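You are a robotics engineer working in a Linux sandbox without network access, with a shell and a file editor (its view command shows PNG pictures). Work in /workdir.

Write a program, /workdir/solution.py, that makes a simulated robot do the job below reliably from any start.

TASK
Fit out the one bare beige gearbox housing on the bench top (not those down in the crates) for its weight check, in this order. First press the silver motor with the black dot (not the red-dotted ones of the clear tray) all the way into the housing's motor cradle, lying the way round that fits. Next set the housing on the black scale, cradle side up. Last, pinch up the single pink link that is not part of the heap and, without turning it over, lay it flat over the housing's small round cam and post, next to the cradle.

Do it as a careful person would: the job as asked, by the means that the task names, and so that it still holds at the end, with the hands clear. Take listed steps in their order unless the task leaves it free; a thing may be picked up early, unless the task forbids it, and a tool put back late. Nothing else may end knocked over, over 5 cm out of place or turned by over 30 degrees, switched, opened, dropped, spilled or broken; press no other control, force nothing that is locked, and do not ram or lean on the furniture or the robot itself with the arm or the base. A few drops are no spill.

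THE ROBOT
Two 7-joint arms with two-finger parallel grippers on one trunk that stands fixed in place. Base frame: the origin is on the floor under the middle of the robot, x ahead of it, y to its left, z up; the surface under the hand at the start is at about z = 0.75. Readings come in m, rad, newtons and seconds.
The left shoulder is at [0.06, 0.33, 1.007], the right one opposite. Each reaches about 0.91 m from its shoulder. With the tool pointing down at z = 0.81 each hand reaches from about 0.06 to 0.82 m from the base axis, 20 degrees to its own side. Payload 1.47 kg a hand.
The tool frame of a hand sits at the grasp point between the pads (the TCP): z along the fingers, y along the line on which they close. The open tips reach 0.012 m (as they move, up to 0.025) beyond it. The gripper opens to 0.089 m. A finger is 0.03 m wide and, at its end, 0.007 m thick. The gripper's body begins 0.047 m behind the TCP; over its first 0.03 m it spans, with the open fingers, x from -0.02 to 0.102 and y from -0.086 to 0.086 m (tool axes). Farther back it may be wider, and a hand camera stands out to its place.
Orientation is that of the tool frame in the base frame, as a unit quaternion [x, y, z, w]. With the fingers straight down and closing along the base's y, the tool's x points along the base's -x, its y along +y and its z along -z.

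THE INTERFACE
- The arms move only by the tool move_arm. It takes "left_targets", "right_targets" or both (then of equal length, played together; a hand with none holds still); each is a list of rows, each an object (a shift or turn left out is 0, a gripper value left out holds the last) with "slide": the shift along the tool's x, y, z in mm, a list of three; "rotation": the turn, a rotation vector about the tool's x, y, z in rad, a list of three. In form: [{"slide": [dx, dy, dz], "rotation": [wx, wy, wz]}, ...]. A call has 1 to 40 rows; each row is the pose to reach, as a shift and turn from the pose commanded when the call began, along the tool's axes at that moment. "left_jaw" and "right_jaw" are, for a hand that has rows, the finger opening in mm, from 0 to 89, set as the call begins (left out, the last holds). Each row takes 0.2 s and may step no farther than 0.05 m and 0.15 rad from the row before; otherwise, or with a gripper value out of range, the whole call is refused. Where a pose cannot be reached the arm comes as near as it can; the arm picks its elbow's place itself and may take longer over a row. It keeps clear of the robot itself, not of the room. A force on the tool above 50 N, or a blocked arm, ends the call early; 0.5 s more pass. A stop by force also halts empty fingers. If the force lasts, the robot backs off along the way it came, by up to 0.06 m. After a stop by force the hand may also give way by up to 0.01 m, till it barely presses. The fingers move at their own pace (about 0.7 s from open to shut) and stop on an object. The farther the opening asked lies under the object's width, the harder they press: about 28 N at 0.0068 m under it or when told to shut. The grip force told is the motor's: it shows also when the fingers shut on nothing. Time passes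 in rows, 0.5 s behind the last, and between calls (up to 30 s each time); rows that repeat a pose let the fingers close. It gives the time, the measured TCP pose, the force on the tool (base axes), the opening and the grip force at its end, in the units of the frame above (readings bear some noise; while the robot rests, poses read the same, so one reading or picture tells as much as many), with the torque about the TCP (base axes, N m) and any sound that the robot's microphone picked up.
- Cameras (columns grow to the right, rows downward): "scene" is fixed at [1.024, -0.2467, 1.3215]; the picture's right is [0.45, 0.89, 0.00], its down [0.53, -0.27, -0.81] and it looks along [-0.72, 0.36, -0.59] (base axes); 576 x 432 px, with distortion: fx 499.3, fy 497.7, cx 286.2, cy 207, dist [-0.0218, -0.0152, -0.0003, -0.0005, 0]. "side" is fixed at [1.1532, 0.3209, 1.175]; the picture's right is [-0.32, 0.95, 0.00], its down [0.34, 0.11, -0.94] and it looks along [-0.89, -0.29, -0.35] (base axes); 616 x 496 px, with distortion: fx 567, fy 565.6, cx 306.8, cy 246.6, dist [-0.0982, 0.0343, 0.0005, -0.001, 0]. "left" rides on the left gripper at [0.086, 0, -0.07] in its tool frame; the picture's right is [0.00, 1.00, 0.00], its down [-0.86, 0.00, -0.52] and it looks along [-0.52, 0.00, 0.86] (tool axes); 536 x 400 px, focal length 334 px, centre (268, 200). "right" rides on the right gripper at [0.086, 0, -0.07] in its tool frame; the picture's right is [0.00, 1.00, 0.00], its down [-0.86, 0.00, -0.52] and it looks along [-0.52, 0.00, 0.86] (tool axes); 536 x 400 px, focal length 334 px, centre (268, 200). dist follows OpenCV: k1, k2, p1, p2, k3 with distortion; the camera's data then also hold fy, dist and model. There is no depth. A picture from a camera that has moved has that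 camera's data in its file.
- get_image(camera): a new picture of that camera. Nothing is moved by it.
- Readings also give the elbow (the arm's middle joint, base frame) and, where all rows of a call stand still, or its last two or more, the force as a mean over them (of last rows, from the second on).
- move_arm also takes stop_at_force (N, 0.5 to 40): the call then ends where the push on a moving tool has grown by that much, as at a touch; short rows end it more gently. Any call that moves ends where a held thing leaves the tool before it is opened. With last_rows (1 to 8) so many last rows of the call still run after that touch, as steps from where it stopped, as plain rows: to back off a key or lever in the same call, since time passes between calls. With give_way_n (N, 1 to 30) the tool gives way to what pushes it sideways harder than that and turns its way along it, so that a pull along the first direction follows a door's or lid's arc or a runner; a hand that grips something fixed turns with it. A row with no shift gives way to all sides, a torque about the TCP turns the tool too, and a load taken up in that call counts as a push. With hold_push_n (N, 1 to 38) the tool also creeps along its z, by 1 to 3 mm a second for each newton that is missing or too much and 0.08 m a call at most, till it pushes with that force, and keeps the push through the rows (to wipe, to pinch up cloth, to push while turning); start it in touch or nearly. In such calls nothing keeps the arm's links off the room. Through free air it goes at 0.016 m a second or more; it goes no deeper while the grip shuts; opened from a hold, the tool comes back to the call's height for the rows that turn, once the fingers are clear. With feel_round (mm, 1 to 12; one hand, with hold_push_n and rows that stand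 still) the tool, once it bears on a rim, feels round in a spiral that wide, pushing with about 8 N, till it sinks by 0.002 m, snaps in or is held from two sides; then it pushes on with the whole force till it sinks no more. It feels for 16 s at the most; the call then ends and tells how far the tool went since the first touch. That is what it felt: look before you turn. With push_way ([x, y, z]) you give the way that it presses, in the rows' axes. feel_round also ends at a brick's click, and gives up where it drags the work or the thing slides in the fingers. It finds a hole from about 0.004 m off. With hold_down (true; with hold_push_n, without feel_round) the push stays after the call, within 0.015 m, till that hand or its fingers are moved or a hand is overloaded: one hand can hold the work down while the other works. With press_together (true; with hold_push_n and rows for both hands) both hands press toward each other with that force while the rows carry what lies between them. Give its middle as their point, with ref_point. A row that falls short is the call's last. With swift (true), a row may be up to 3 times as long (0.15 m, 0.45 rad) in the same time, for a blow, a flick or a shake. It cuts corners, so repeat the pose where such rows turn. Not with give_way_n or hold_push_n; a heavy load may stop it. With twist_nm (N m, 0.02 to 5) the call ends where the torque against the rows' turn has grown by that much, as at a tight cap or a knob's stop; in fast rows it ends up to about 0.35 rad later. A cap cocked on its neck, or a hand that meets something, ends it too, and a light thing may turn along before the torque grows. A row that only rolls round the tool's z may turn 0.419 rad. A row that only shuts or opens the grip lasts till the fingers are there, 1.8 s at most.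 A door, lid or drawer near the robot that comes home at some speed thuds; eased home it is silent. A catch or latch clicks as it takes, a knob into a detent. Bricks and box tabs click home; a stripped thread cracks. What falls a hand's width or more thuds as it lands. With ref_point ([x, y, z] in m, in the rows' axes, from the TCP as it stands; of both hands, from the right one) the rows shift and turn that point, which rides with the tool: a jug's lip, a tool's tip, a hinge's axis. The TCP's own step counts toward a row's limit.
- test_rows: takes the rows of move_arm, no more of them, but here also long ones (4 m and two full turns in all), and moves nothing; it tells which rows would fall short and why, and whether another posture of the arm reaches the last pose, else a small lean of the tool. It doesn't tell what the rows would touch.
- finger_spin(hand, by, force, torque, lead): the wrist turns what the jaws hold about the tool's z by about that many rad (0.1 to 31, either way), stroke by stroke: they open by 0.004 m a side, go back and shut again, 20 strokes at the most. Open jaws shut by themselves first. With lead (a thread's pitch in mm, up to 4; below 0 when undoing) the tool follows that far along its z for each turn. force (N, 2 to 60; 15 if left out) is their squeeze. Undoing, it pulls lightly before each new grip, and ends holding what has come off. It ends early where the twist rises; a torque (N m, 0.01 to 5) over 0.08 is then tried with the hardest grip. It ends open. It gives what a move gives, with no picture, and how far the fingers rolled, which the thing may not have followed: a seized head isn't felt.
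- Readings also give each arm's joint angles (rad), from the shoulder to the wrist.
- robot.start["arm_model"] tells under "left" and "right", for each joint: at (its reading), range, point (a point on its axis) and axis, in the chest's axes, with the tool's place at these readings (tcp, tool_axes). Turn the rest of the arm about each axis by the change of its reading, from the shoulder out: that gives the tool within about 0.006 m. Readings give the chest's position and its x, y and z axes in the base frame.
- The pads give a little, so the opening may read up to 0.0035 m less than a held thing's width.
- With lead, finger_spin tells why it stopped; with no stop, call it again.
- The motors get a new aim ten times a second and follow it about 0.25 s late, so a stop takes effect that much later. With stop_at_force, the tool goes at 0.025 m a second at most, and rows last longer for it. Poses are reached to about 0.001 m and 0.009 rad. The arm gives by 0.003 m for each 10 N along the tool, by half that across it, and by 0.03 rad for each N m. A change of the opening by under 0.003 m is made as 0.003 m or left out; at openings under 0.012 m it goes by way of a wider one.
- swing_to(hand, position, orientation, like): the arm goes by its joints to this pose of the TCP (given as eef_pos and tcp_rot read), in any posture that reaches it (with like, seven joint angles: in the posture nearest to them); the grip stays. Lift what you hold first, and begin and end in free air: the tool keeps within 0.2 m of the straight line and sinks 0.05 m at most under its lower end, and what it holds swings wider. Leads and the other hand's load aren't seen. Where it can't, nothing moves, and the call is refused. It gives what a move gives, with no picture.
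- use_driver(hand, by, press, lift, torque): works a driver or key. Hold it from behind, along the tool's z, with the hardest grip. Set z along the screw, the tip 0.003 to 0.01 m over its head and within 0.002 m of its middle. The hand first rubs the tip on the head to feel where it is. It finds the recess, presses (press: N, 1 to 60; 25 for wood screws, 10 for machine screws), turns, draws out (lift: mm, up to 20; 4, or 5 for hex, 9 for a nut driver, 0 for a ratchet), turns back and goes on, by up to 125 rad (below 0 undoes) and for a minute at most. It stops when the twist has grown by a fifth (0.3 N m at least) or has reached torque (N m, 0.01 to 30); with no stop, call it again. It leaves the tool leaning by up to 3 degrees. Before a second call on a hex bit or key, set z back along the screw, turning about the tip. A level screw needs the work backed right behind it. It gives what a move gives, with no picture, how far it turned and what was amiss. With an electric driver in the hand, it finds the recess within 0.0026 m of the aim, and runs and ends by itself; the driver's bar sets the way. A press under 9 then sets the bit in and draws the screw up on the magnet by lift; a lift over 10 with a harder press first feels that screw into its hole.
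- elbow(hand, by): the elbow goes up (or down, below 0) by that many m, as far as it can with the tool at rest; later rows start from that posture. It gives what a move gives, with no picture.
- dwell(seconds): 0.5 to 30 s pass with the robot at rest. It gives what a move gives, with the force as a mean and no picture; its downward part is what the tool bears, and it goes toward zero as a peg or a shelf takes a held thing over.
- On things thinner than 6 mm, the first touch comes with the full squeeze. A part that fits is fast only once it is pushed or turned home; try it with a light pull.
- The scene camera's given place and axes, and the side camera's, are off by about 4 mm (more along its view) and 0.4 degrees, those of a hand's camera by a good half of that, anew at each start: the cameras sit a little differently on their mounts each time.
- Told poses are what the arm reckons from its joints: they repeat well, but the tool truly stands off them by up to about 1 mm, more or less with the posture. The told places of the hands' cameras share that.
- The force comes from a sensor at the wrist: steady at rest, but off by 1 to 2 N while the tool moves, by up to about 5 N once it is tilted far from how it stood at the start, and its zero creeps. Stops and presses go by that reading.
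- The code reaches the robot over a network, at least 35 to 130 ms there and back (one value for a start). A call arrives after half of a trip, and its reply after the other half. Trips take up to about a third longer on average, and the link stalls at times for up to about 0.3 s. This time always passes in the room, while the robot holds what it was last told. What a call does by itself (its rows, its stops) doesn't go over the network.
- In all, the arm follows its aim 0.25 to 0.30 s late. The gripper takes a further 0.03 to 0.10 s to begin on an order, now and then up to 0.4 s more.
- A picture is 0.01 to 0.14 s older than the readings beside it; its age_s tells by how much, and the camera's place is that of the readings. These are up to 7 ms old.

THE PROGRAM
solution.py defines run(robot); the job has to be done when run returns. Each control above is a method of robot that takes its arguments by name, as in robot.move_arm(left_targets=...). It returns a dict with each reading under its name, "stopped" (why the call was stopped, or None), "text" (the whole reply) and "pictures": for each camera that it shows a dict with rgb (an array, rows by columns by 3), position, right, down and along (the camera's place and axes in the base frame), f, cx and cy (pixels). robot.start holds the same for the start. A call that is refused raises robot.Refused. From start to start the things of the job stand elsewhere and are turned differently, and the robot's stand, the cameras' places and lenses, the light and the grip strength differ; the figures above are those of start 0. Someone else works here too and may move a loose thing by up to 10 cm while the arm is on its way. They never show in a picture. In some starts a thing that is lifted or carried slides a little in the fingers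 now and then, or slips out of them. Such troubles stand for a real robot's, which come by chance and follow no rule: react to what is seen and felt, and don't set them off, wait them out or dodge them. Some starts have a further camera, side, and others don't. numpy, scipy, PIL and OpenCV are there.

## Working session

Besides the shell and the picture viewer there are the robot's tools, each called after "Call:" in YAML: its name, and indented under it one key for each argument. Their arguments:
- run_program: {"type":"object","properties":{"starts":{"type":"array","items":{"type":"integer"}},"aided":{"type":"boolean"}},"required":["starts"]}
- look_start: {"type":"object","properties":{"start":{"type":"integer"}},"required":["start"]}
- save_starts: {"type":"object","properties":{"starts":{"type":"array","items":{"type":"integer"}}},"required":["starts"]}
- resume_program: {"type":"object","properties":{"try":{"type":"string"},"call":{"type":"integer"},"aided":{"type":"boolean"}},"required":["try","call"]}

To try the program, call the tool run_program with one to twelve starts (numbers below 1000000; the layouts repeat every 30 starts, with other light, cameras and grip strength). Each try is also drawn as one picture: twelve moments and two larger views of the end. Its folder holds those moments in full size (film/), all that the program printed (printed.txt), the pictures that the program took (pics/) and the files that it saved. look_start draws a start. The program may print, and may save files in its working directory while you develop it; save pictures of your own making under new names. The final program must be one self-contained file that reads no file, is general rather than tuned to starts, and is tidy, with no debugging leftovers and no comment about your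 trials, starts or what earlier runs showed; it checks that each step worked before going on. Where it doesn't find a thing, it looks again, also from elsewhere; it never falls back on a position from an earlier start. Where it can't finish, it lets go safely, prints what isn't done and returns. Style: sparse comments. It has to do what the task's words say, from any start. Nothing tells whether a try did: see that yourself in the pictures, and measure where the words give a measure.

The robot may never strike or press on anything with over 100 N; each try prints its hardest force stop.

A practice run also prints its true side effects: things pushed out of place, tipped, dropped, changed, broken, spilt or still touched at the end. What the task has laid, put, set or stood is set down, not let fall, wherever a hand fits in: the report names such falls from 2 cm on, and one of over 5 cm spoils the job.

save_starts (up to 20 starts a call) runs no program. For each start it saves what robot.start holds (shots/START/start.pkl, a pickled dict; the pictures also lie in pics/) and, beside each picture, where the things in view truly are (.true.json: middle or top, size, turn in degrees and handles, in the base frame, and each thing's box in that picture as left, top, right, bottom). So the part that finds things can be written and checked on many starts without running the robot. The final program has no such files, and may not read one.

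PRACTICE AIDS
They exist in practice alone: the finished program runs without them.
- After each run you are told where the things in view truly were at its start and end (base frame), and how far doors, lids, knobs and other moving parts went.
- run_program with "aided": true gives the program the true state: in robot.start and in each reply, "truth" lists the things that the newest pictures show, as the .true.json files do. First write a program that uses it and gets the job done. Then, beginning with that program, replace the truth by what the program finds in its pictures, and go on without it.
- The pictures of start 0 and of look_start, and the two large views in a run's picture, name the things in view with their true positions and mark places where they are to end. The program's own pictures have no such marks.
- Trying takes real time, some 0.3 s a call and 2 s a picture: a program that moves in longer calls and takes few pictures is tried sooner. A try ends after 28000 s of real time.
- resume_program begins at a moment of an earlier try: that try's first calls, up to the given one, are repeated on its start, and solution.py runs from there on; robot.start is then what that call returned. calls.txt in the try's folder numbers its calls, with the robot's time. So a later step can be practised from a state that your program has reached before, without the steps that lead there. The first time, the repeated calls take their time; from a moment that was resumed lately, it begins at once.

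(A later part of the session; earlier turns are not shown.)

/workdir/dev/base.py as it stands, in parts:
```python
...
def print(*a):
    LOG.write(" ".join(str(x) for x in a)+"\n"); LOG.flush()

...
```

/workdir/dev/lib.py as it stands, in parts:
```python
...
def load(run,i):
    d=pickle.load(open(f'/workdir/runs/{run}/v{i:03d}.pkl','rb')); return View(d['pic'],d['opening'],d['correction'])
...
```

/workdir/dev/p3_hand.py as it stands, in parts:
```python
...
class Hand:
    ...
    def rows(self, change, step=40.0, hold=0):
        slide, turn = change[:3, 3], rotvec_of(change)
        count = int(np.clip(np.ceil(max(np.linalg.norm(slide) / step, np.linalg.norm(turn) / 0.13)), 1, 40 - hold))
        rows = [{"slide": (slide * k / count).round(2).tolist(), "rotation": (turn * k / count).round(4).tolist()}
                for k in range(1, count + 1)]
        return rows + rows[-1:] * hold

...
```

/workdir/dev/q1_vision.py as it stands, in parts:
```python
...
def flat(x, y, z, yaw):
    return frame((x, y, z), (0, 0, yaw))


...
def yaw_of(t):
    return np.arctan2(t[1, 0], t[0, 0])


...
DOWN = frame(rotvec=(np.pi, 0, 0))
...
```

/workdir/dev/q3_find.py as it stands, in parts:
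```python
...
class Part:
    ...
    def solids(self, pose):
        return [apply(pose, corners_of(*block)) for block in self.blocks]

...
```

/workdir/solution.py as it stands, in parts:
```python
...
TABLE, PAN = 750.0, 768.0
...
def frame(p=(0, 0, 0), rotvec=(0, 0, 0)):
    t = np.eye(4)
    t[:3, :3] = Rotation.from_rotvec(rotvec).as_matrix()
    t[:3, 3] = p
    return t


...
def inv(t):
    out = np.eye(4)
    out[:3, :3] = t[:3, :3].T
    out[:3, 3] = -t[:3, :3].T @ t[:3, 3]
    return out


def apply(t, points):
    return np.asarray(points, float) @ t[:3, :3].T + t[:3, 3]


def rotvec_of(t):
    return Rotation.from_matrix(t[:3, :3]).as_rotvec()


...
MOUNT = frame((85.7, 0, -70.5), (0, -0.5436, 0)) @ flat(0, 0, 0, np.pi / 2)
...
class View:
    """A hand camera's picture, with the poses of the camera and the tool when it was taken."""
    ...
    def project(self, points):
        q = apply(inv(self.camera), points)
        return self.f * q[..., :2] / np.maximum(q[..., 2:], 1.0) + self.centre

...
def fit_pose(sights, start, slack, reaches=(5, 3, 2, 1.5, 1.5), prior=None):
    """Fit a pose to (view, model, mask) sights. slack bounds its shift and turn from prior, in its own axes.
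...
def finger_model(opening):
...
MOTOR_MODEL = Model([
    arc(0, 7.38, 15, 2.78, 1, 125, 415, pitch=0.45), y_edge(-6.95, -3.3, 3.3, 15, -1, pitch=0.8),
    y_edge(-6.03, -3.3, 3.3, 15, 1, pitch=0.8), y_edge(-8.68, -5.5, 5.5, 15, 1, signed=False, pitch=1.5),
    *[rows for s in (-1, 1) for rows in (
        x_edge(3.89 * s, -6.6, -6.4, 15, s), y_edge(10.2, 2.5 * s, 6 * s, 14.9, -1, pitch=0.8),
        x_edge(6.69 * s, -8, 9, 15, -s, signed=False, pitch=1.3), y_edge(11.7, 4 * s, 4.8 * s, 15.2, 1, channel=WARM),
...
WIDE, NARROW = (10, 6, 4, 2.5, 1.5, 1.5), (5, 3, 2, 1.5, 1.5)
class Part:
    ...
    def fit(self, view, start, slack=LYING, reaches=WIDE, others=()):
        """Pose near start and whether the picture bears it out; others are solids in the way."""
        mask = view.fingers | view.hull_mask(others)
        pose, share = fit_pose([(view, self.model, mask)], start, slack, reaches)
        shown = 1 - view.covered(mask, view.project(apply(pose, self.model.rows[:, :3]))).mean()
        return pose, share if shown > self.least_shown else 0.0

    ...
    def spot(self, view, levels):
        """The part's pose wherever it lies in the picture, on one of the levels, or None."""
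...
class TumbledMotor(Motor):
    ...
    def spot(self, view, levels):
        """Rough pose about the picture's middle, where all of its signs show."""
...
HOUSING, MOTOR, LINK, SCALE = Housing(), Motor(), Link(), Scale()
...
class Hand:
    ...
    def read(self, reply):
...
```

View /workdir/dev/a.png

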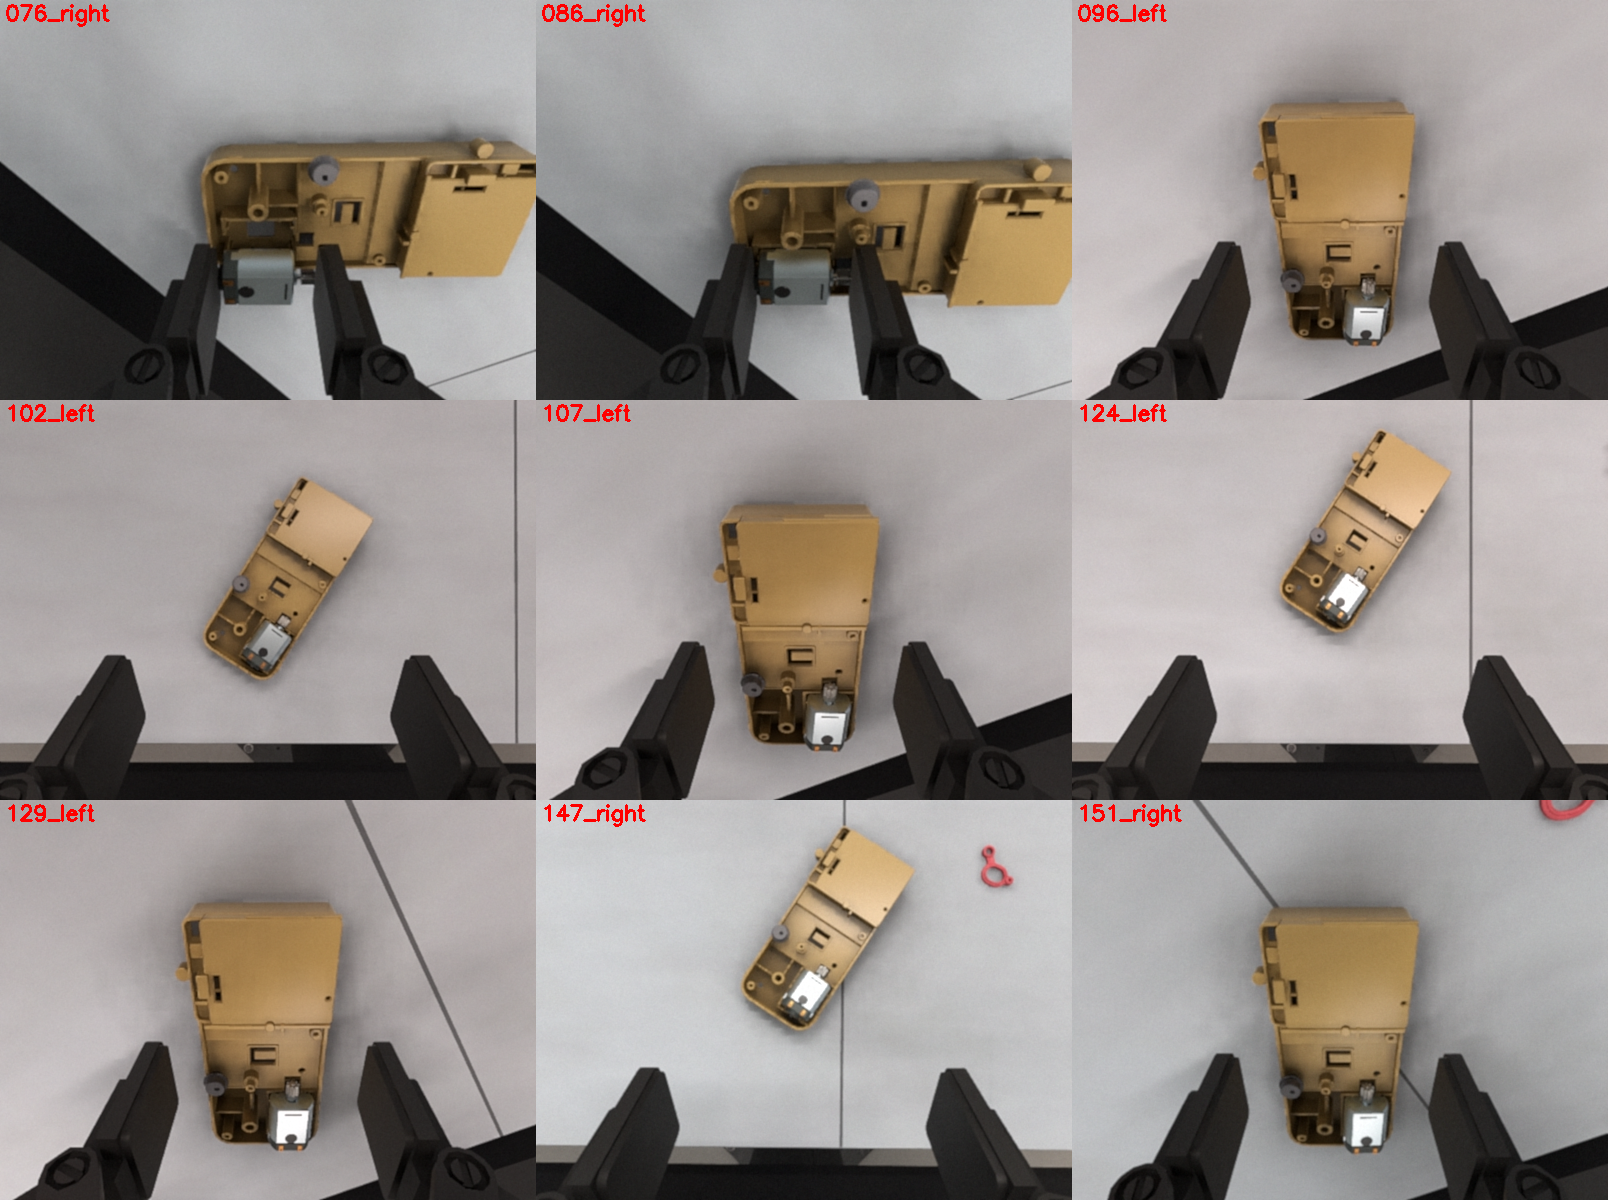

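```bash
cd /workdir/dev; cat lib.py; cat r2.py | head -60; cat build.py; cat ../runs/044_start106/pics/096_left.json
```

```text
import pickle,json,time,sys
def log(*a): pass
for f in ('q1_vision','q2_models','q3_find'): exec(open(f'/workdir/dev/{f}.py').read())
np.set_printoptions(precision=2,suppress=True,linewidth=160)
def six(t): return np.r_[t[:3, 3], np.degrees(rotvec_of(t))]
def load(run,i):
    d=pickle.load(open(f'/workdir/runs/{run}/v{i:03d}.pkl','rb')); return View(d['pic'],d['opening'],d['correction'])
s=open('/workdir/dev/cal.py').read(); exec(s[s.index('def draw'):s.index('exec(open(\'/workdir/dev/p2_models')])
from lib import *
# r2.py x y z half run:i,i ...
ims=[]; x,y,z,h=map(float,sys.argv[1:5])
for a in sys.argv[5:]:
    run,idx=a.split(':')
    for i in map(int,idx.split(',')):
        v=load(run,i)
        g=np.stack(np.meshgrid(x+np.linspace(-h,h,300),y-np.linspace(-h,h,300),z),-1)[:,:,0]
        im=(255*(v.sample(v.rgb,v.project(g)).clip(0,255)/255)**.8).astype(np.uint8); cv2.putText(im,run[9:]+':'+str(i),(5,15),0,.5,(255,255,0),1); ims.append(im)
sheet('a',ims,4)
import sys,re
final='final' in sys.argv
extra=[a for a in sys.argv[1:] if a.endswith('.py')]
parts=['q1_vision.py']+([] if final else ['qdbg.py'])+['q2_models.py','q3_find.py','q4_hand.py','q5_job.py']+extra
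s=''.join(open('/workdir/dev/'+p).read() for p in parts)
if final: s=''.join(l for l in s.splitlines(True) if not l.strip().startswith('log(') and '#DBG' not in l)
compile(s,'solution.py','exec'); open('/workdir/solution.py','w').write(s); print(len(s.splitlines()),'lines')
{"position": [0.3943, 0.0649, 0.8733], "right": [-0.5519, -0.8339, 0.0018], "down": [-0.7135, 0.4733, 0.5165], "along": [-0.4317, 0.2838, -0.8563], "f": 333.5, "cx": 268.0, "cy": 200.0, "age_s": 0.029}
```

```bash
cd /workdir/dev; grep -n "DBG\|#D\|log(" q5_job.py | head -50; grep -h -i "seated\|inspect" ../runs/043_*/log.txt ../runs/039_*/log.txt | head -100
```

```text
82:                log("RES found", type(kind).__name__, six(self.bench.parts[kind]), np.degrees(tilt_of(pose)))
92:                log("RES scale", six(scale))
109:        log("follow", part.name, six(pose), share)
163:        log("RES picked", part.name, hand.opening, hand.squeeze, six(inv(start) @ pose), share)
228:        log("RES slide", part.name, six(pose), way, ahead)
243:        log("RES take off", part.name, six(inv(self.bench.parts[HOUSING]) @ pose), np.array([o[0] for o in options]), width)
248:        log("RES pinched", hand.opening, hand.squeeze, hand.pose[2, 3] - tip_reach(width) - z)
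272:        log("RES roll", hand.opening, hand.squeeze)
289:        log("RES rolled", six(spot), six(hand.pose))
350:            log("RES ins", offset, "aim", aim, "turn", np.degrees(turn), "push", hand.push - idle, "CAUGHT" if caught else "")
392:        log("RES seated?", part.name, six(inv(seat) @ pose), share)
405:        log("RES inspect", six(housing), done.values())
485:                log("RES TROUBLE", trouble)
498:        import traceback; traceback.print_exc() #DBG
RES seated? motor [-0.01 -0.02 -3.6   9.97 -1.96  0.16] 0.17
RES seated? link [-0.11 -2.14  0.    0.    0.   -0.29] 0.03
RES inspect [ 377.76  209.1   748.61   -0.05    0.22 -148.9 ] dict_values([False, np.False_, False])
RES seated? motor [ 0.01 -0.01  1.05  0.14  0.82  0.25] 0.87
RES seated? link [ 0.34 -1.63  0.    0.    0.    1.81] 0.01
RES inspect [ 378.1   208.97  748.94   -0.04    0.12 -148.99] dict_values([False, np.False_, False])
RES seated? motor [ 0.01 -0.   -0.2   0.19  0.2   0.07] 0.93
RES seated? link [ 0.03 -1.17  0.    0.01 -0.01 -9.87] 0.03
RES inspect [ 379.43  208.08  748.84   -0.1     0.19 -149.04] dict_values([np.True_, np.False_, False])
RES seated? motor [-0.   -0.   -0.35 -0.01  0.1   0.23] 0.95
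RES seated? link [ 1.55  0.63  0.   -0.01 -0.01  1.13] 0.08
RES inspect [ 577.77 -120.41  769.63   -0.03   -0.01  179.96] dict_values([np.True_, True, False])
RES seated? motor [-0.01  0.   -0.29 -0.15  0.23  0.48] 0.94
RES seated? link [ 0.02  0.86  0.    0.1  -0.29 -0.09] 0.82
RES inspect [ 578.94 -120.6   769.65    0.02   -0.02  179.94] dict_values([np.True_, True, np.True_])
RES seated? motor [-0.04 -0.01  2.3  12.92 -6.95 -0.86] 0.31
RES seated? link [ 1.17 -0.78 -0.   -0.    0.   -1.32] 0.01
RES inspect [398.17 240.27 749.1    0.08   0.02  69.88] dict_values([False, np.False_, False])
RES seated? motor [ 0.04  0.01  0.88 -0.11  0.33  0.26] 0.98
RES seated? link [ 0.59 -1.3  -0.   -0.    0.   -2.29] 0.02
RES inspect [398.13 240.23 749.66   0.13   0.06  69.88] dict_values([False, np.False_, False])
RES seated? motor [ 0.01 -0.   -0.27  0.2  -0.06  0.06] 0.99
RES seated? link [ 2.77  0.55  0.   -0.01  0.    0.18] 0.01
RES inspect [397.4  240.47 749.41   0.14   0.06  69.8 ] dict_values([np.True_, np.False_, False])
RES seated? motor [-0.01 -0.   -0.32  0.74 -0.36  0.67] 0.78
RES seated? link [-1.5   0.34  0.   -0.   -0.    3.68] 0.03
RES inspect [626.3  -69.33 768.72   0.02   0.03 179.8 ] dict_values([np.True_, True, False])
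RES seated? motor [-0.    0.   -0.58 -0.46  0.08  0.73] 0.79
RES seated? link [ 0.15  0.58  0.    0.4  -0.17  0.01] 0.76
RES inspect [625.8  -69.29 768.77   0.01   0.04 179.93] dict_values([np.True_, True, np.True_])
RES seated? motor [-0.02  0.01  2.46 14.96 -7.1   0.08] 0.33
RES seated? link [ 0.48  2.14  0.   -0.02 -0.   -0.38] 0.04
RES inspect [467.74 333.61 748.26   0.13   0.06  11.82] dict_values([False, np.False_, False])
RES seated? motor [-0.02  0.    0.9   0.09 -0.2  -0.21] 0.83
RES seated? link [ 3.21  0.24  0.   -0.02  0.   -0.8 ] 0.02
RES inspect [467.96 333.51 748.48   0.1    0.04  12.  ] dict_values([False, np.False_, False])
RES seated? motor [ 0.    0.01 -0.24  0.08 -0.02  0.26] 0.80
RES seated? link [ 1.38  1.35  0.   -0.01 -0.    2.  ] 0.02
RES inspect [467.58 332.95 748.65   0.14   0.05  11.78] dict_values([np.True_, np.False_, False])
RES seated? motor [ 0.   -0.   -0.42 -0.14  0.07  0.23] 0.96
RES seated? link [ 2.57  0.37  0.   -0.01  0.    0.74] 0.05
RES inspect [627.7  -70.13 769.09   0.1    0.13 179.51] dict_values([np.True_, True, False])
RES seated? motor [ 0.02  0.   -0.35  0.34 -0.09  0.4 ] 0.94
RES seated? link [ 0.14  0.5   0.    0.3  -0.43 -0.26] 0.81
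RES inspect [627.77 -71.   768.71   0.     0.19 179.49] dict_values([np.True_, True, np.True_])
RES seated? motor [-0.02 -0.    1.65 11.33 -2.77 -1.38] 0.32
RES seated? link [ 2.44  0.76  0.   -0.    0.01 -4.77] 0.07
RES inspect [336.54  94.14 749.41   0.14  -0.05 -11.79] dict_values([False, np.False_, False])
RES seated? motor [-0.04 -0.    0.82  0.23 -0.5   0.15] 0.86
RES seated? link [ 2.44  0.    0.    0.   -0.    4.55] 0.05
RES inspect [336.68  93.93 749.33   0.09  -0.04 -11.8 ] dict_values([False, np.False_, False])
RES seated? motor [-0.04 -0.   -0.28  0.29 -0.19 -0.01] 0.89
RES seated? link [ 2.3   0.85  0.   -0.01  0.01 -3.35] 0.05
RES inspect [337.13  94.4  749.25   0.13  -0.07 -11.51] dict_values([np.True_, np.False_, False])
RES seated? motor [ 0.    0.   -0.25  0.16 -0.1   0.48] 0.89
RES seated? link [-1.02  0.18  0.    0.01 -0.01  6.39] 0.05
RES inspect [ 576.63 -120.76  768.37    0.02    0.03  179.55] dict_values([np.True_, True, False])
RES seated? motor [-0.01  0.   -0.36 -0.06  0.05  0.62] 0.89
RES seated? link [ 0.26  0.61  0.    0.37 -0.18 -0.55] 0.78
RES inspect [ 576.57 -120.62  768.36    0.      0.06  179.57] dict_values([np.True_, True, np.True_])
RES seated? motor [-0.03 -0.    1.86  8.38 -5.81  0.26] 0.32
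RES seated? link [ 1.35  1.25  0.   -0.02 -0.01  0.39] 0.05
RES inspect [427.83 337.55 748.95   0.05   0.    81.19] dict_values([False, np.False_, False])
RES seated? motor [ 0.01  0.    1.16  6.3   0.06 -0.88] 0.33
RES seated? link [ 2.13  1.95  0.   -0.01  0.01 -6.32] 0.09
RES inspect [427.6  337.7  748.92   0.11   0.05  81.15] dict_values([False, np.False_, False])
RES seated? motor [-0.01  0.    0.91 -0.13  0.44  0.49] 0.95
RES seated? link [ 2.5   0.62  0.   -0.03  0.01 -2.07] 0.05
RES inspect [427.52 337.43 749.16   0.11   0.03  81.15] dict_values([False, np.False_, False])
RES seated? motor [ 0.01  0.   -0.29  0.27 -0.13  0.22] 0.97
RES seated? link [ 1.68  0.52  0.   -0.02  0.01 -6.86] 0.05
RES inspect [428.07 338.85 749.27   0.1    0.06  81.3 ] dict_values([np.True_, np.False_, False])
RES seated? motor [-0.02 -0.   -0.26 -0.02 -0.09  0.17] 0.89
RES seated? link [-0.43  1.81  0.    0.    0.01 -4.5 ] 0.06
RES inspect [422.99 243.23 749.13   0.11   0.07 100.16] dict_values([np.True_, np.False_, False])
RES seated? motor [ 0.    0.01 -0.45 -0.01  0.02  0.4 ] 0.90
RES seated? link [ 0.78  1.21  0.   -0.01  0.   -0.85] 0.06
RES inspect [418.74 142.71 748.95   0.13   0.15 120.02] dict_values([np.True_, np.False_, False])
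RES seated? motor [ 0.01  0.01 -0.41 -0.13  0.01  0.24] 0.91
RES seated? link [ 2.57  1.46  0.   -0.04  0.   -1.65] 0.08
RES inspect [439.77  68.   749.09   0.1    0.09 135.9 ] dict_values([np.True_, np.False_, False])
RES seated? motor [-0.    0.   -0.43  0.16  0.09  0.22] 0.88
RES seated? link [-1.17 -1.04 -0.    0.02 -0.01  6.11] 0.06
RES inspect [ 575.88  -69.68  768.26   -0.05   -0.18 -179.64] dict_values([np.True_, True, False])
RES seated? motor [-0.01  0.   -0.38 -0.18 -0.04  0.46] 0.87
RES seated? link [-0.01  0.44  0.    0.31  0.   -0.37] 0.77
RES inspect [ 575.97  -70.79  767.92   -0.04   -0.1  -179.67] dict_values([np.True_, True, np.True_])
RES seated? motor [-0.01 -0.    2.16 11.99 -0.87 -0.71] 0.23
RES seated? link [ 1.82 -0.13 -0.   -0.01  0.   -0.42] 0.02
RES inspect [436.72 213.64 749.35   0.08   0.01  64.85] dict_values([False, np.False_, False])
RES seated? motor [ 0.01  0.01  1.27  1.41 -0.08 -0.12] 0.79
RES seated? link [1.6 1.  0.  0.  0.  2.8] 0.04
RES inspect [436.52 213.65 749.18   0.05  -0.01  64.9 ] dict_values([False, np.False_, False])
RES seated? motor [ 0.02 -0.   -0.07  0.72  0.29  0.4 ] 0.79
RES seated? link [ 1.73  0.32  0.   -0.01  0.   -0.03] 0.03
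RES inspect [437.5  213.48 749.86   0.1   -0.    64.7 ] dict_values([np.True_, np.False_, False])
RES seated? motor [-0.    0.   -0.48  0.06 -0.11  0.23] 0.88
RES seated? link [-1.93 -1.61 -0.   -0.01  0.01 -0.74] 0.02
RES inspect [ 575.94 -119.11  768.69   -0.07   -0.21 -179.75] dict_values([np.True_, True, False])
RES seated? motor [ 0.02  0.   -0.38  0.25  0.11  0.37] 0.87
```

```bash
cd /workdir/dev; cat qdbg.py; cat > t14.py <<'E'
import json,glob,os,sys,cv2,numpy as np
exec(open('/workdir/runs/044_start106/solution.py').read())
np.set_printoptions(precision=2,suppress=True,linewidth=160)
def six(t): return np.r_[t[:3, 3], np.degrees(rotvec_of(t))]
def pic(run,n):
    p=json.load(open(f'/workdir/runs/{run}/pics/{n}.json')); p['rgb']=cv2.imread(f'/workdir/runs/{run}/pics/{n}.png')[...,::-1]; return p
def corr(run,a,b):
    sights=[]
    for n,o in ((a,88.8),(b,20)):
        v=View(pic(run,n),o); v.camera=MOUNT; sights.append((v,finger_model(o),np.zeros_like(v.fingers)))
    tool,share=fit_pose(sights,np.eye(4),[1.5]*3+[0.004]*3,(12,6,3,1.5,1.5)); print('cal',six(tool),share)
    return inv(MOUNT)@inv(tool)@MOUNT
def overlay(v,items,centre,half=45,zoom=5):
    c=v.project(centre); x0,y0=int(c[0])-half,int(c[1])-half
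    im=cv2.warpAffine(v.rgb.clip(0,255).astype(np.uint8)[...,::-1].copy(),np.float32([[zoom,0,-x0*zoom],[0,zoom,-y0*zoom]]),(2*half*zoom,)*2,flags=cv2.INTER_CUBIC)
    for model,pose,col in items:
        for p in v.project(apply(pose,model.rows[:,:3])): cv2.circle(im,tuple(np.round((p-(x0,y0))*zoom).astype(int)),1,col,-1)
    return im
if __name__=='__main__':
  ims=[]
  for run,cals,names in (('044_start106',{'left':('023_left','026_left'),'right':('008_right','010_right')},['096_left','107_left','129_left','151_right','164_right']),
                       ('044_start100',{'left':('020_left','022_left'),'right':('008_right','010_right')},['076_left','087_left','110_left','131_left','143_left'])):
    cs={k:corr(run,*v) for k,v in cals.items()}
    for n in names:
        v=View(pic(run,n),68,cs[n.split('_')[1]])
        h=HOUSING.spot(v,[TABLE])
        if h is None: print(n,'no housing'); continue
        seat=h@MOTOR.seat
        p,s=MOTOR.fit(v,seat,MOTOR.seat_play,(6,4,2.5,1.5,1.5))
        q,t=MOTOR.fit(v,seat@frame((0,0,3)),(3,3,4,.3,.3,.3),WIDE+NARROW)
        print(run,n,six(h),'|',six(inv(seat)@p),round(s,2),'| free',six(inv(seat)@q),round(t,2))
        ims.append(overlay(v,[(MOTOR_MODEL,p,(0,0,255)),(MOTOR_MODEL,q,(0,255,0))],apply(seat,(0,0,12)),40,4))
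  while len(ims)%5: ims.append(np.zeros_like(ims[0]))
  cv2.imwrite('a.png',np.vstack([np.hstack(ims[i:i+5]) for i in range(0,len(ims),5)]))
E
python t14.py
```

```text
import pickle
np.set_printoptions(precision=2, suppress=True, linewidth=200)
LOG = open("log.txt", "w")
SHOTS = [0]
def log(*a):
    LOG.write(" ".join(("%.2f" % x) if isinstance(x, (float, np.floating)) else str(x) for x in a) + "\n"); LOG.flush()
def keep(hand, picture):
    SHOTS[0] += 1
    pickle.dump(dict(pic=picture, opening=hand.opening, correction=np.eye(4) if hand.correction is None else hand.correction, pose=hand.pose, side=hand.side, held=hand.held), open("v%03d.pkl" % SHOTS[0], "wb"))
    log("look", SHOTS[0], hand.side)
def six(t): return np.r_[t[:3, 3], np.degrees(rotvec_of(t))]
cal [ 0.48 -0.1   0.57 -0.04 -0.    0.  ] 0.9054054
cal [-2.43 -0.45 -1.96 -0.1   0.01  0.12] 0.8538813
044_start106 096_left [317.75 119.32 748.67   0.01   0.02  57.33] | [-0.01  0.    2.66  2.83  0.97 -0.79] 0.23 | free [ 0.93 -0.16  6.61  6.26 -0.46 -3.99] 0.98
044_start106 107_left [317.8  119.52 748.89   0.06   0.02  57.26] | [-0.01  0.    2.78  2.93  0.81 -0.7 ] 0.22 | free [ 1.06 -0.34  6.65  6.18 -1.12 -4.08] 0.98
044_start106 129_left [347.2   39.89 748.87   0.03   0.02  56.76] | [-0.02  0.06  4.48 10.05  2.05 -1.68] 0.44 | free [ 1.2  -0.38  6.89  8.21 -1.62 -2.6 ] 0.93
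044_start106 151_right [352.01 -18.45 751.     0.08   0.    56.74] | [ 0.02  0.02  6.23  7.52  1.74 -1.13] 0.86 | free [ 1.54 -0.93  7.32  8.64 -3.69 -1.92] 0.91
044_start106 164_right [352.12 -18.8  750.88   0.02   0.02  56.76] | [ 0.   -0.    2.12  0.5   0.39  0.6 ] 1.0 | free [ 0.2  -1.21  3.52 -4.29 -0.39  0.43] 0.99
cal [-0.12  0.85 -4.23  0.17  0.13 -0.17] 1.0
cal [ 1.38 -1.26 -0.51 -0.08  0.12  0.09] 0.990991
076_left no housing
087_left no housing
044_start100 110_left [296.64 156.06 749.68  -0.11   0.03 -62.77] | [ 0.   -0.01  1.88  0.33 -0.11 -0.98] 0.21 | free [-2.88 -0.23  5.74  1.97  7.83 -7.71] 0.5
131_left no housing
044_start100 143_left [279.61 201.79 749.64   0.01  -0.02 -62.56] | [-0.   -0.    0.87  0.89  0.11  0.47] 0.94 | free [-0.01 -0.01  1.33  0.75  0.19  0.5 ] 0.94
```

View /workdir/dev/a.png

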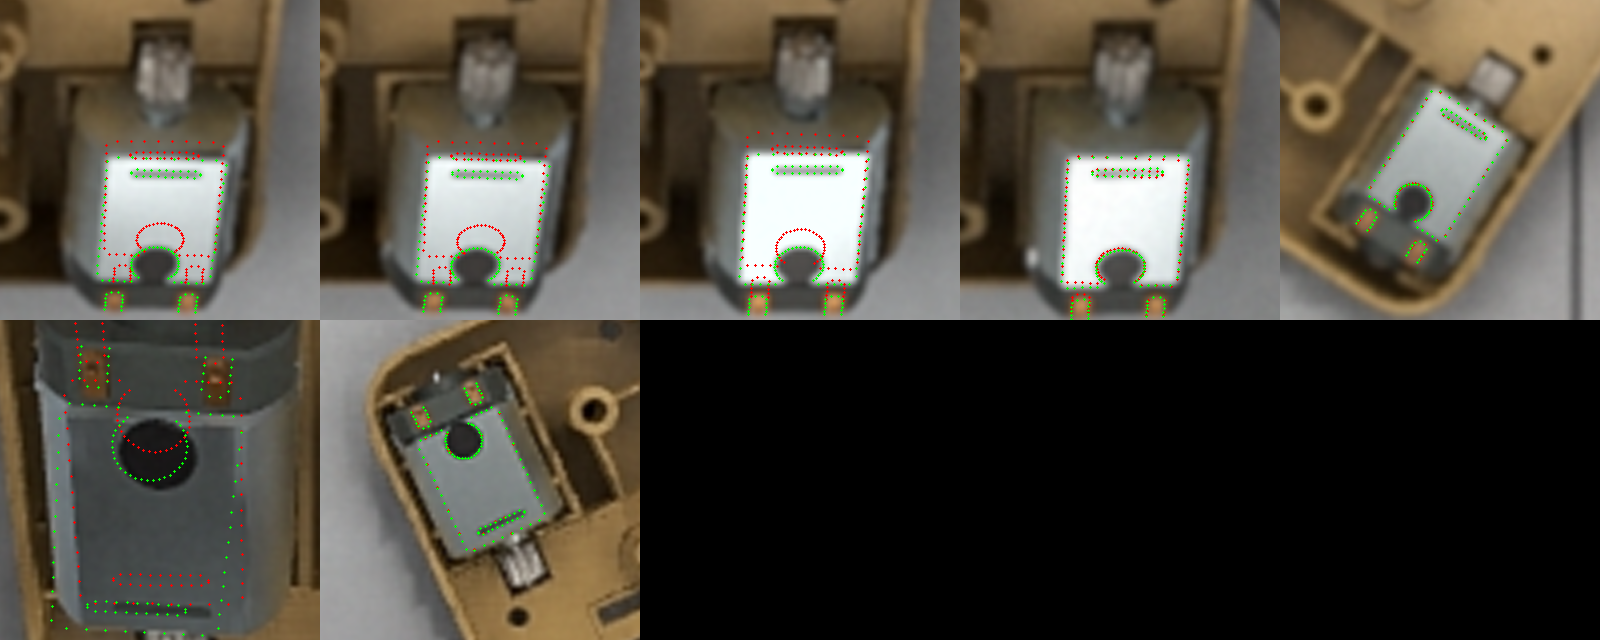

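```bash
cd /workdir/dev; cat > t15.py <<'E'
from t14 import *
for run,cals,names in (('044_start106',{'right':('008_right','010_right')},['070_right','072_right','075_right','076_right','078_right','080_right','082_right','084_right','086_right']),
                       ('044_start100',{'left':('020_left','022_left')},['043_left','046_left','048_left','049_left','052_left','054_left','056_left','058_left','060_left','063_left','065_left','067_left'])):
    cs={k:corr(run,*v) for k,v in cals.items()}
    h=None
    for n in names:
        v=View(pic(run,n),36.4,cs[n.split('_')[1]])
        best=max((MOTOR.fit(v,v.tool@inv(g),(3,3,1,.002,.002,.2),(6,4,2.5,1.5,1.5)) for g in (MOTOR.grip,MOTOR.grip@flat(0,0,0,np.pi))),key=lambda e:e[1])
        m,s=best
        cands=[HOUSING.fit(v,m@frame((0,0,-dz))@inv(MOTOR.seat),(5,5,3,.002,.002,.3),others=MOTOR.solids(m)) for dz in (8,11,14,20)]
        h,t=max(cands,key=lambda e:e[1])
        print(n,'in tool',six(inv(v.tool)@m)[:3],round(s,2),'housing',six(h),round(t,2),'rel',six(inv(h@MOTOR.seat)@m), 'tool',six(inv(DOWN)@inv(flat(0,0,0,yaw_of(v.tool)))@v.tool)[3:], v.tool[2,3].round(1))
E
python t15.py; python - <<'E'
import cv2,numpy as np
def sheet(run,names,out):
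    ims=[]
    for n in names:
        im=cv2.imread(f'/workdir/runs/{run}/pics/{n}.png'); cv2.putText(im,n,(5,20),0,0.7,(0,0,255),2); ims.append(im)
    while len(ims)%3: ims.append(np.zeros_like(ims[0]))
    cv2.imwrite(out,np.vstack([np.hstack(ims[i:i+3]) for i in range(0,len(ims),3)]))
sheet('044_start100',['067_left','076_left','082_left','087_left','105_left','110_left','127_left','131_left','143_left'],'/workdir/dev/a.png')
E
```

```text
cal [-2.43 -0.45 -1.96 -0.1   0.01  0.12] 0.8538813
070_right in tool [-0.04  0.2  29.95] 0.9 housing [399.19  13.8  743.51  -0.06  -0.16  71.81] 0.03 rel [-1.18 -1.99 10.24 -0.   -0.    6.91] tool [-0.15  0.07  0.  ] 785.5
072_right in tool [ 0.03  0.21 29.88] 0.84 housing [325.28  48.1  748.73   0.04   0.09  58.11] 0.04 rel [ 0.47 -6.48  7.11  0.    0.    8.25] tool [ 0.08 -0.05  0.  ] 787.7
075_right in tool [-0.16  0.22 30.07] 0.85 housing [318.69 120.3  751.96   0.06   0.21  55.46] 0.81 rel [-1.32  0.12 20.36 -0.04  0.05 -0.36] tool [ 0.08 -0.22  0.  ] 804.4
076_right in tool [-0.1   0.22 30.03] 0.86 housing [318.69 120.39 751.98   0.02   0.24  55.43] 0.82 rel [-1.37  0.04 20.38 -0.03  0.01 -0.14] tool [ 0.08 -0.22  0.  ] 804.4
078_right in tool [-0.07  0.21 29.98] 0.86 housing [318.71 120.44 751.77  -0.02   0.23  55.52] 0.82 rel [ 0.14 -0.34 10.48 -0.    0.   -0.58] tool [ 0.07 -0.22  0.  ] 794.2
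080_right in tool [ 0.04  0.19 29.87] 0.86 housing [318.83 120.38 751.81   0.34   0.33  55.45] 0.8 rel [ 0.06  0.01 10.28  0.14 -0.04 -0.33] tool [ 0.57 -0.11  0.  ] 794.2
082_right in tool [-0.03  0.21 29.93] 0.87 housing [318.81 120.35 751.63   0.35   0.37  55.44] 0.76 rel [ 0.04 -0.09  9.1   0.11 -0.05 -0.31] tool [ 0.56 -0.13  0.  ] 792.9
084_right in tool [ 0.    0.21 29.89] 0.87 housing [318.74 120.36 751.72   0.37   0.31  55.41] 0.76 rel [ 0.26 -0.08  8.51  0.14 -0.03 -0.22] tool [ 0.58 -0.09  0.  ] 792.3
086_right in tool [ 0.02  0.21 29.84] 0.88 housing [318.25 119.87 751.97   0.32   0.38  56.36] 0.78 rel [ 1.18 -0.02  7.11  0.13 -0.04 -1.3 ] tool [ 0.56 -0.16  0.  ] 791.1
cal [-0.12  0.85 -4.23  0.17  0.13 -0.17] 1.0
043_left in tool [-0.36  0.27 30.38] 0.92 housing [455.01  87.08 762.23   0.09  -0.1   45.87] 0.04 rel [-3.59  2.4   8.61  0.   -0.   -0.4 ] tool [ 0.04  0.12 -0.  ] 803.1
046_left in tool [-0.42  0.26 30.42] 0.96 housing [393.82  82.68 764.86  -0.08   0.01  -9.62] 0.04 rel [-3.74  0.93  5.87  0.   -0.    1.27] tool [-0.09  0.    0.  ] 803.0
048_left in tool [-0.54  0.27 30.51] 0.96 housing [321.49 115.31 749.58  -0.14  -0.05 -62.46] 0.93 rel [ 0.16 -1.77 21.97 -0.02 -0.05  0.16] tool [-0.12  0.15  0.  ] 803.9
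049_left in tool [-0.49  0.27 30.47] 0.94 housing [321.46 115.34 749.55  -0.14  -0.05 -62.47] 0.92 rel [ 0.24 -1.78 22.04 -0.01 -0.04  0.13] tool [-0.11  0.15  0.  ] 803.9
052_left in tool [-0.36  0.25 30.32] 0.94 housing [321.4  114.94 749.38  -0.2   -0.05 -62.45] 0.95 rel [ 0.68  0.45 10.81  0.02 -0.   -0.41] tool [-0.13  0.15  0.  ] 792.3
054_left in tool [-0.51  0.24 30.44] 0.93 housing [321.33 115.2  749.66  -0.16   1.28 -62.19] 0.75 rel [ 0.09  0.5  10.59 -0.08  0.09 -0.59] tool [-0.88 -1.03 -0.01] 792.4
056_left in tool [-0.51  0.25 30.44] 0.9 housing [321.16 114.94 749.83  -0.96   1.25 -61.69] 0.72 rel [ 0.   -0.14 10.79 -0.04  0.1  -1.26] tool [-1.48 -0.6  -0.01] 792.2
058_left in tool [-0.53  0.24 30.45] 0.91 housing [321.42 114.8  749.69  -0.86   0.18 -62.08] 0.89 rel [ 0.5   0.05 10.89 -0.1  -0.   -0.79] tool [-0.89  0.3   0.  ] 792.4
060_left in tool [-0.54  0.25 30.48] 0.91 housing [321.22 115.14 749.25  -0.48   0.44 -62.23] 0.88 rel [ 0.4   0.13 11.02 -0.15  0.1  -0.62] tool [-0.77 -0.2  -0.  ] 792.3
063_left in tool [-0.45  0.24 30.38] 0.91 housing [321.25 115.13 749.24  -0.52   0.45 -62.19] 0.85 rel [ 0.51  0.05 10.06 -0.13  0.1  -0.62] tool [-0.79 -0.19 -0.  ] 791.2
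065_left in tool [-0.41  0.25 30.36] 0.89 housing [321.3  115.67 749.21  -0.52   0.45 -61.77] 0.86 rel [ 1.05  0.09  8.9  -0.12  0.1  -1.03] tool [-0.79 -0.19 -0.  ] 790.0
067_left in tool [-0.34  0.25 30.28] 0.89 housing [320.91 115.55 749.56  -0.57   0.52 -61.33] 0.89 rel [ 1.68  0.12  7.68 -0.07  0.08 -1.39] tool [-0.81 -0.2  -0.  ] 789.0
```

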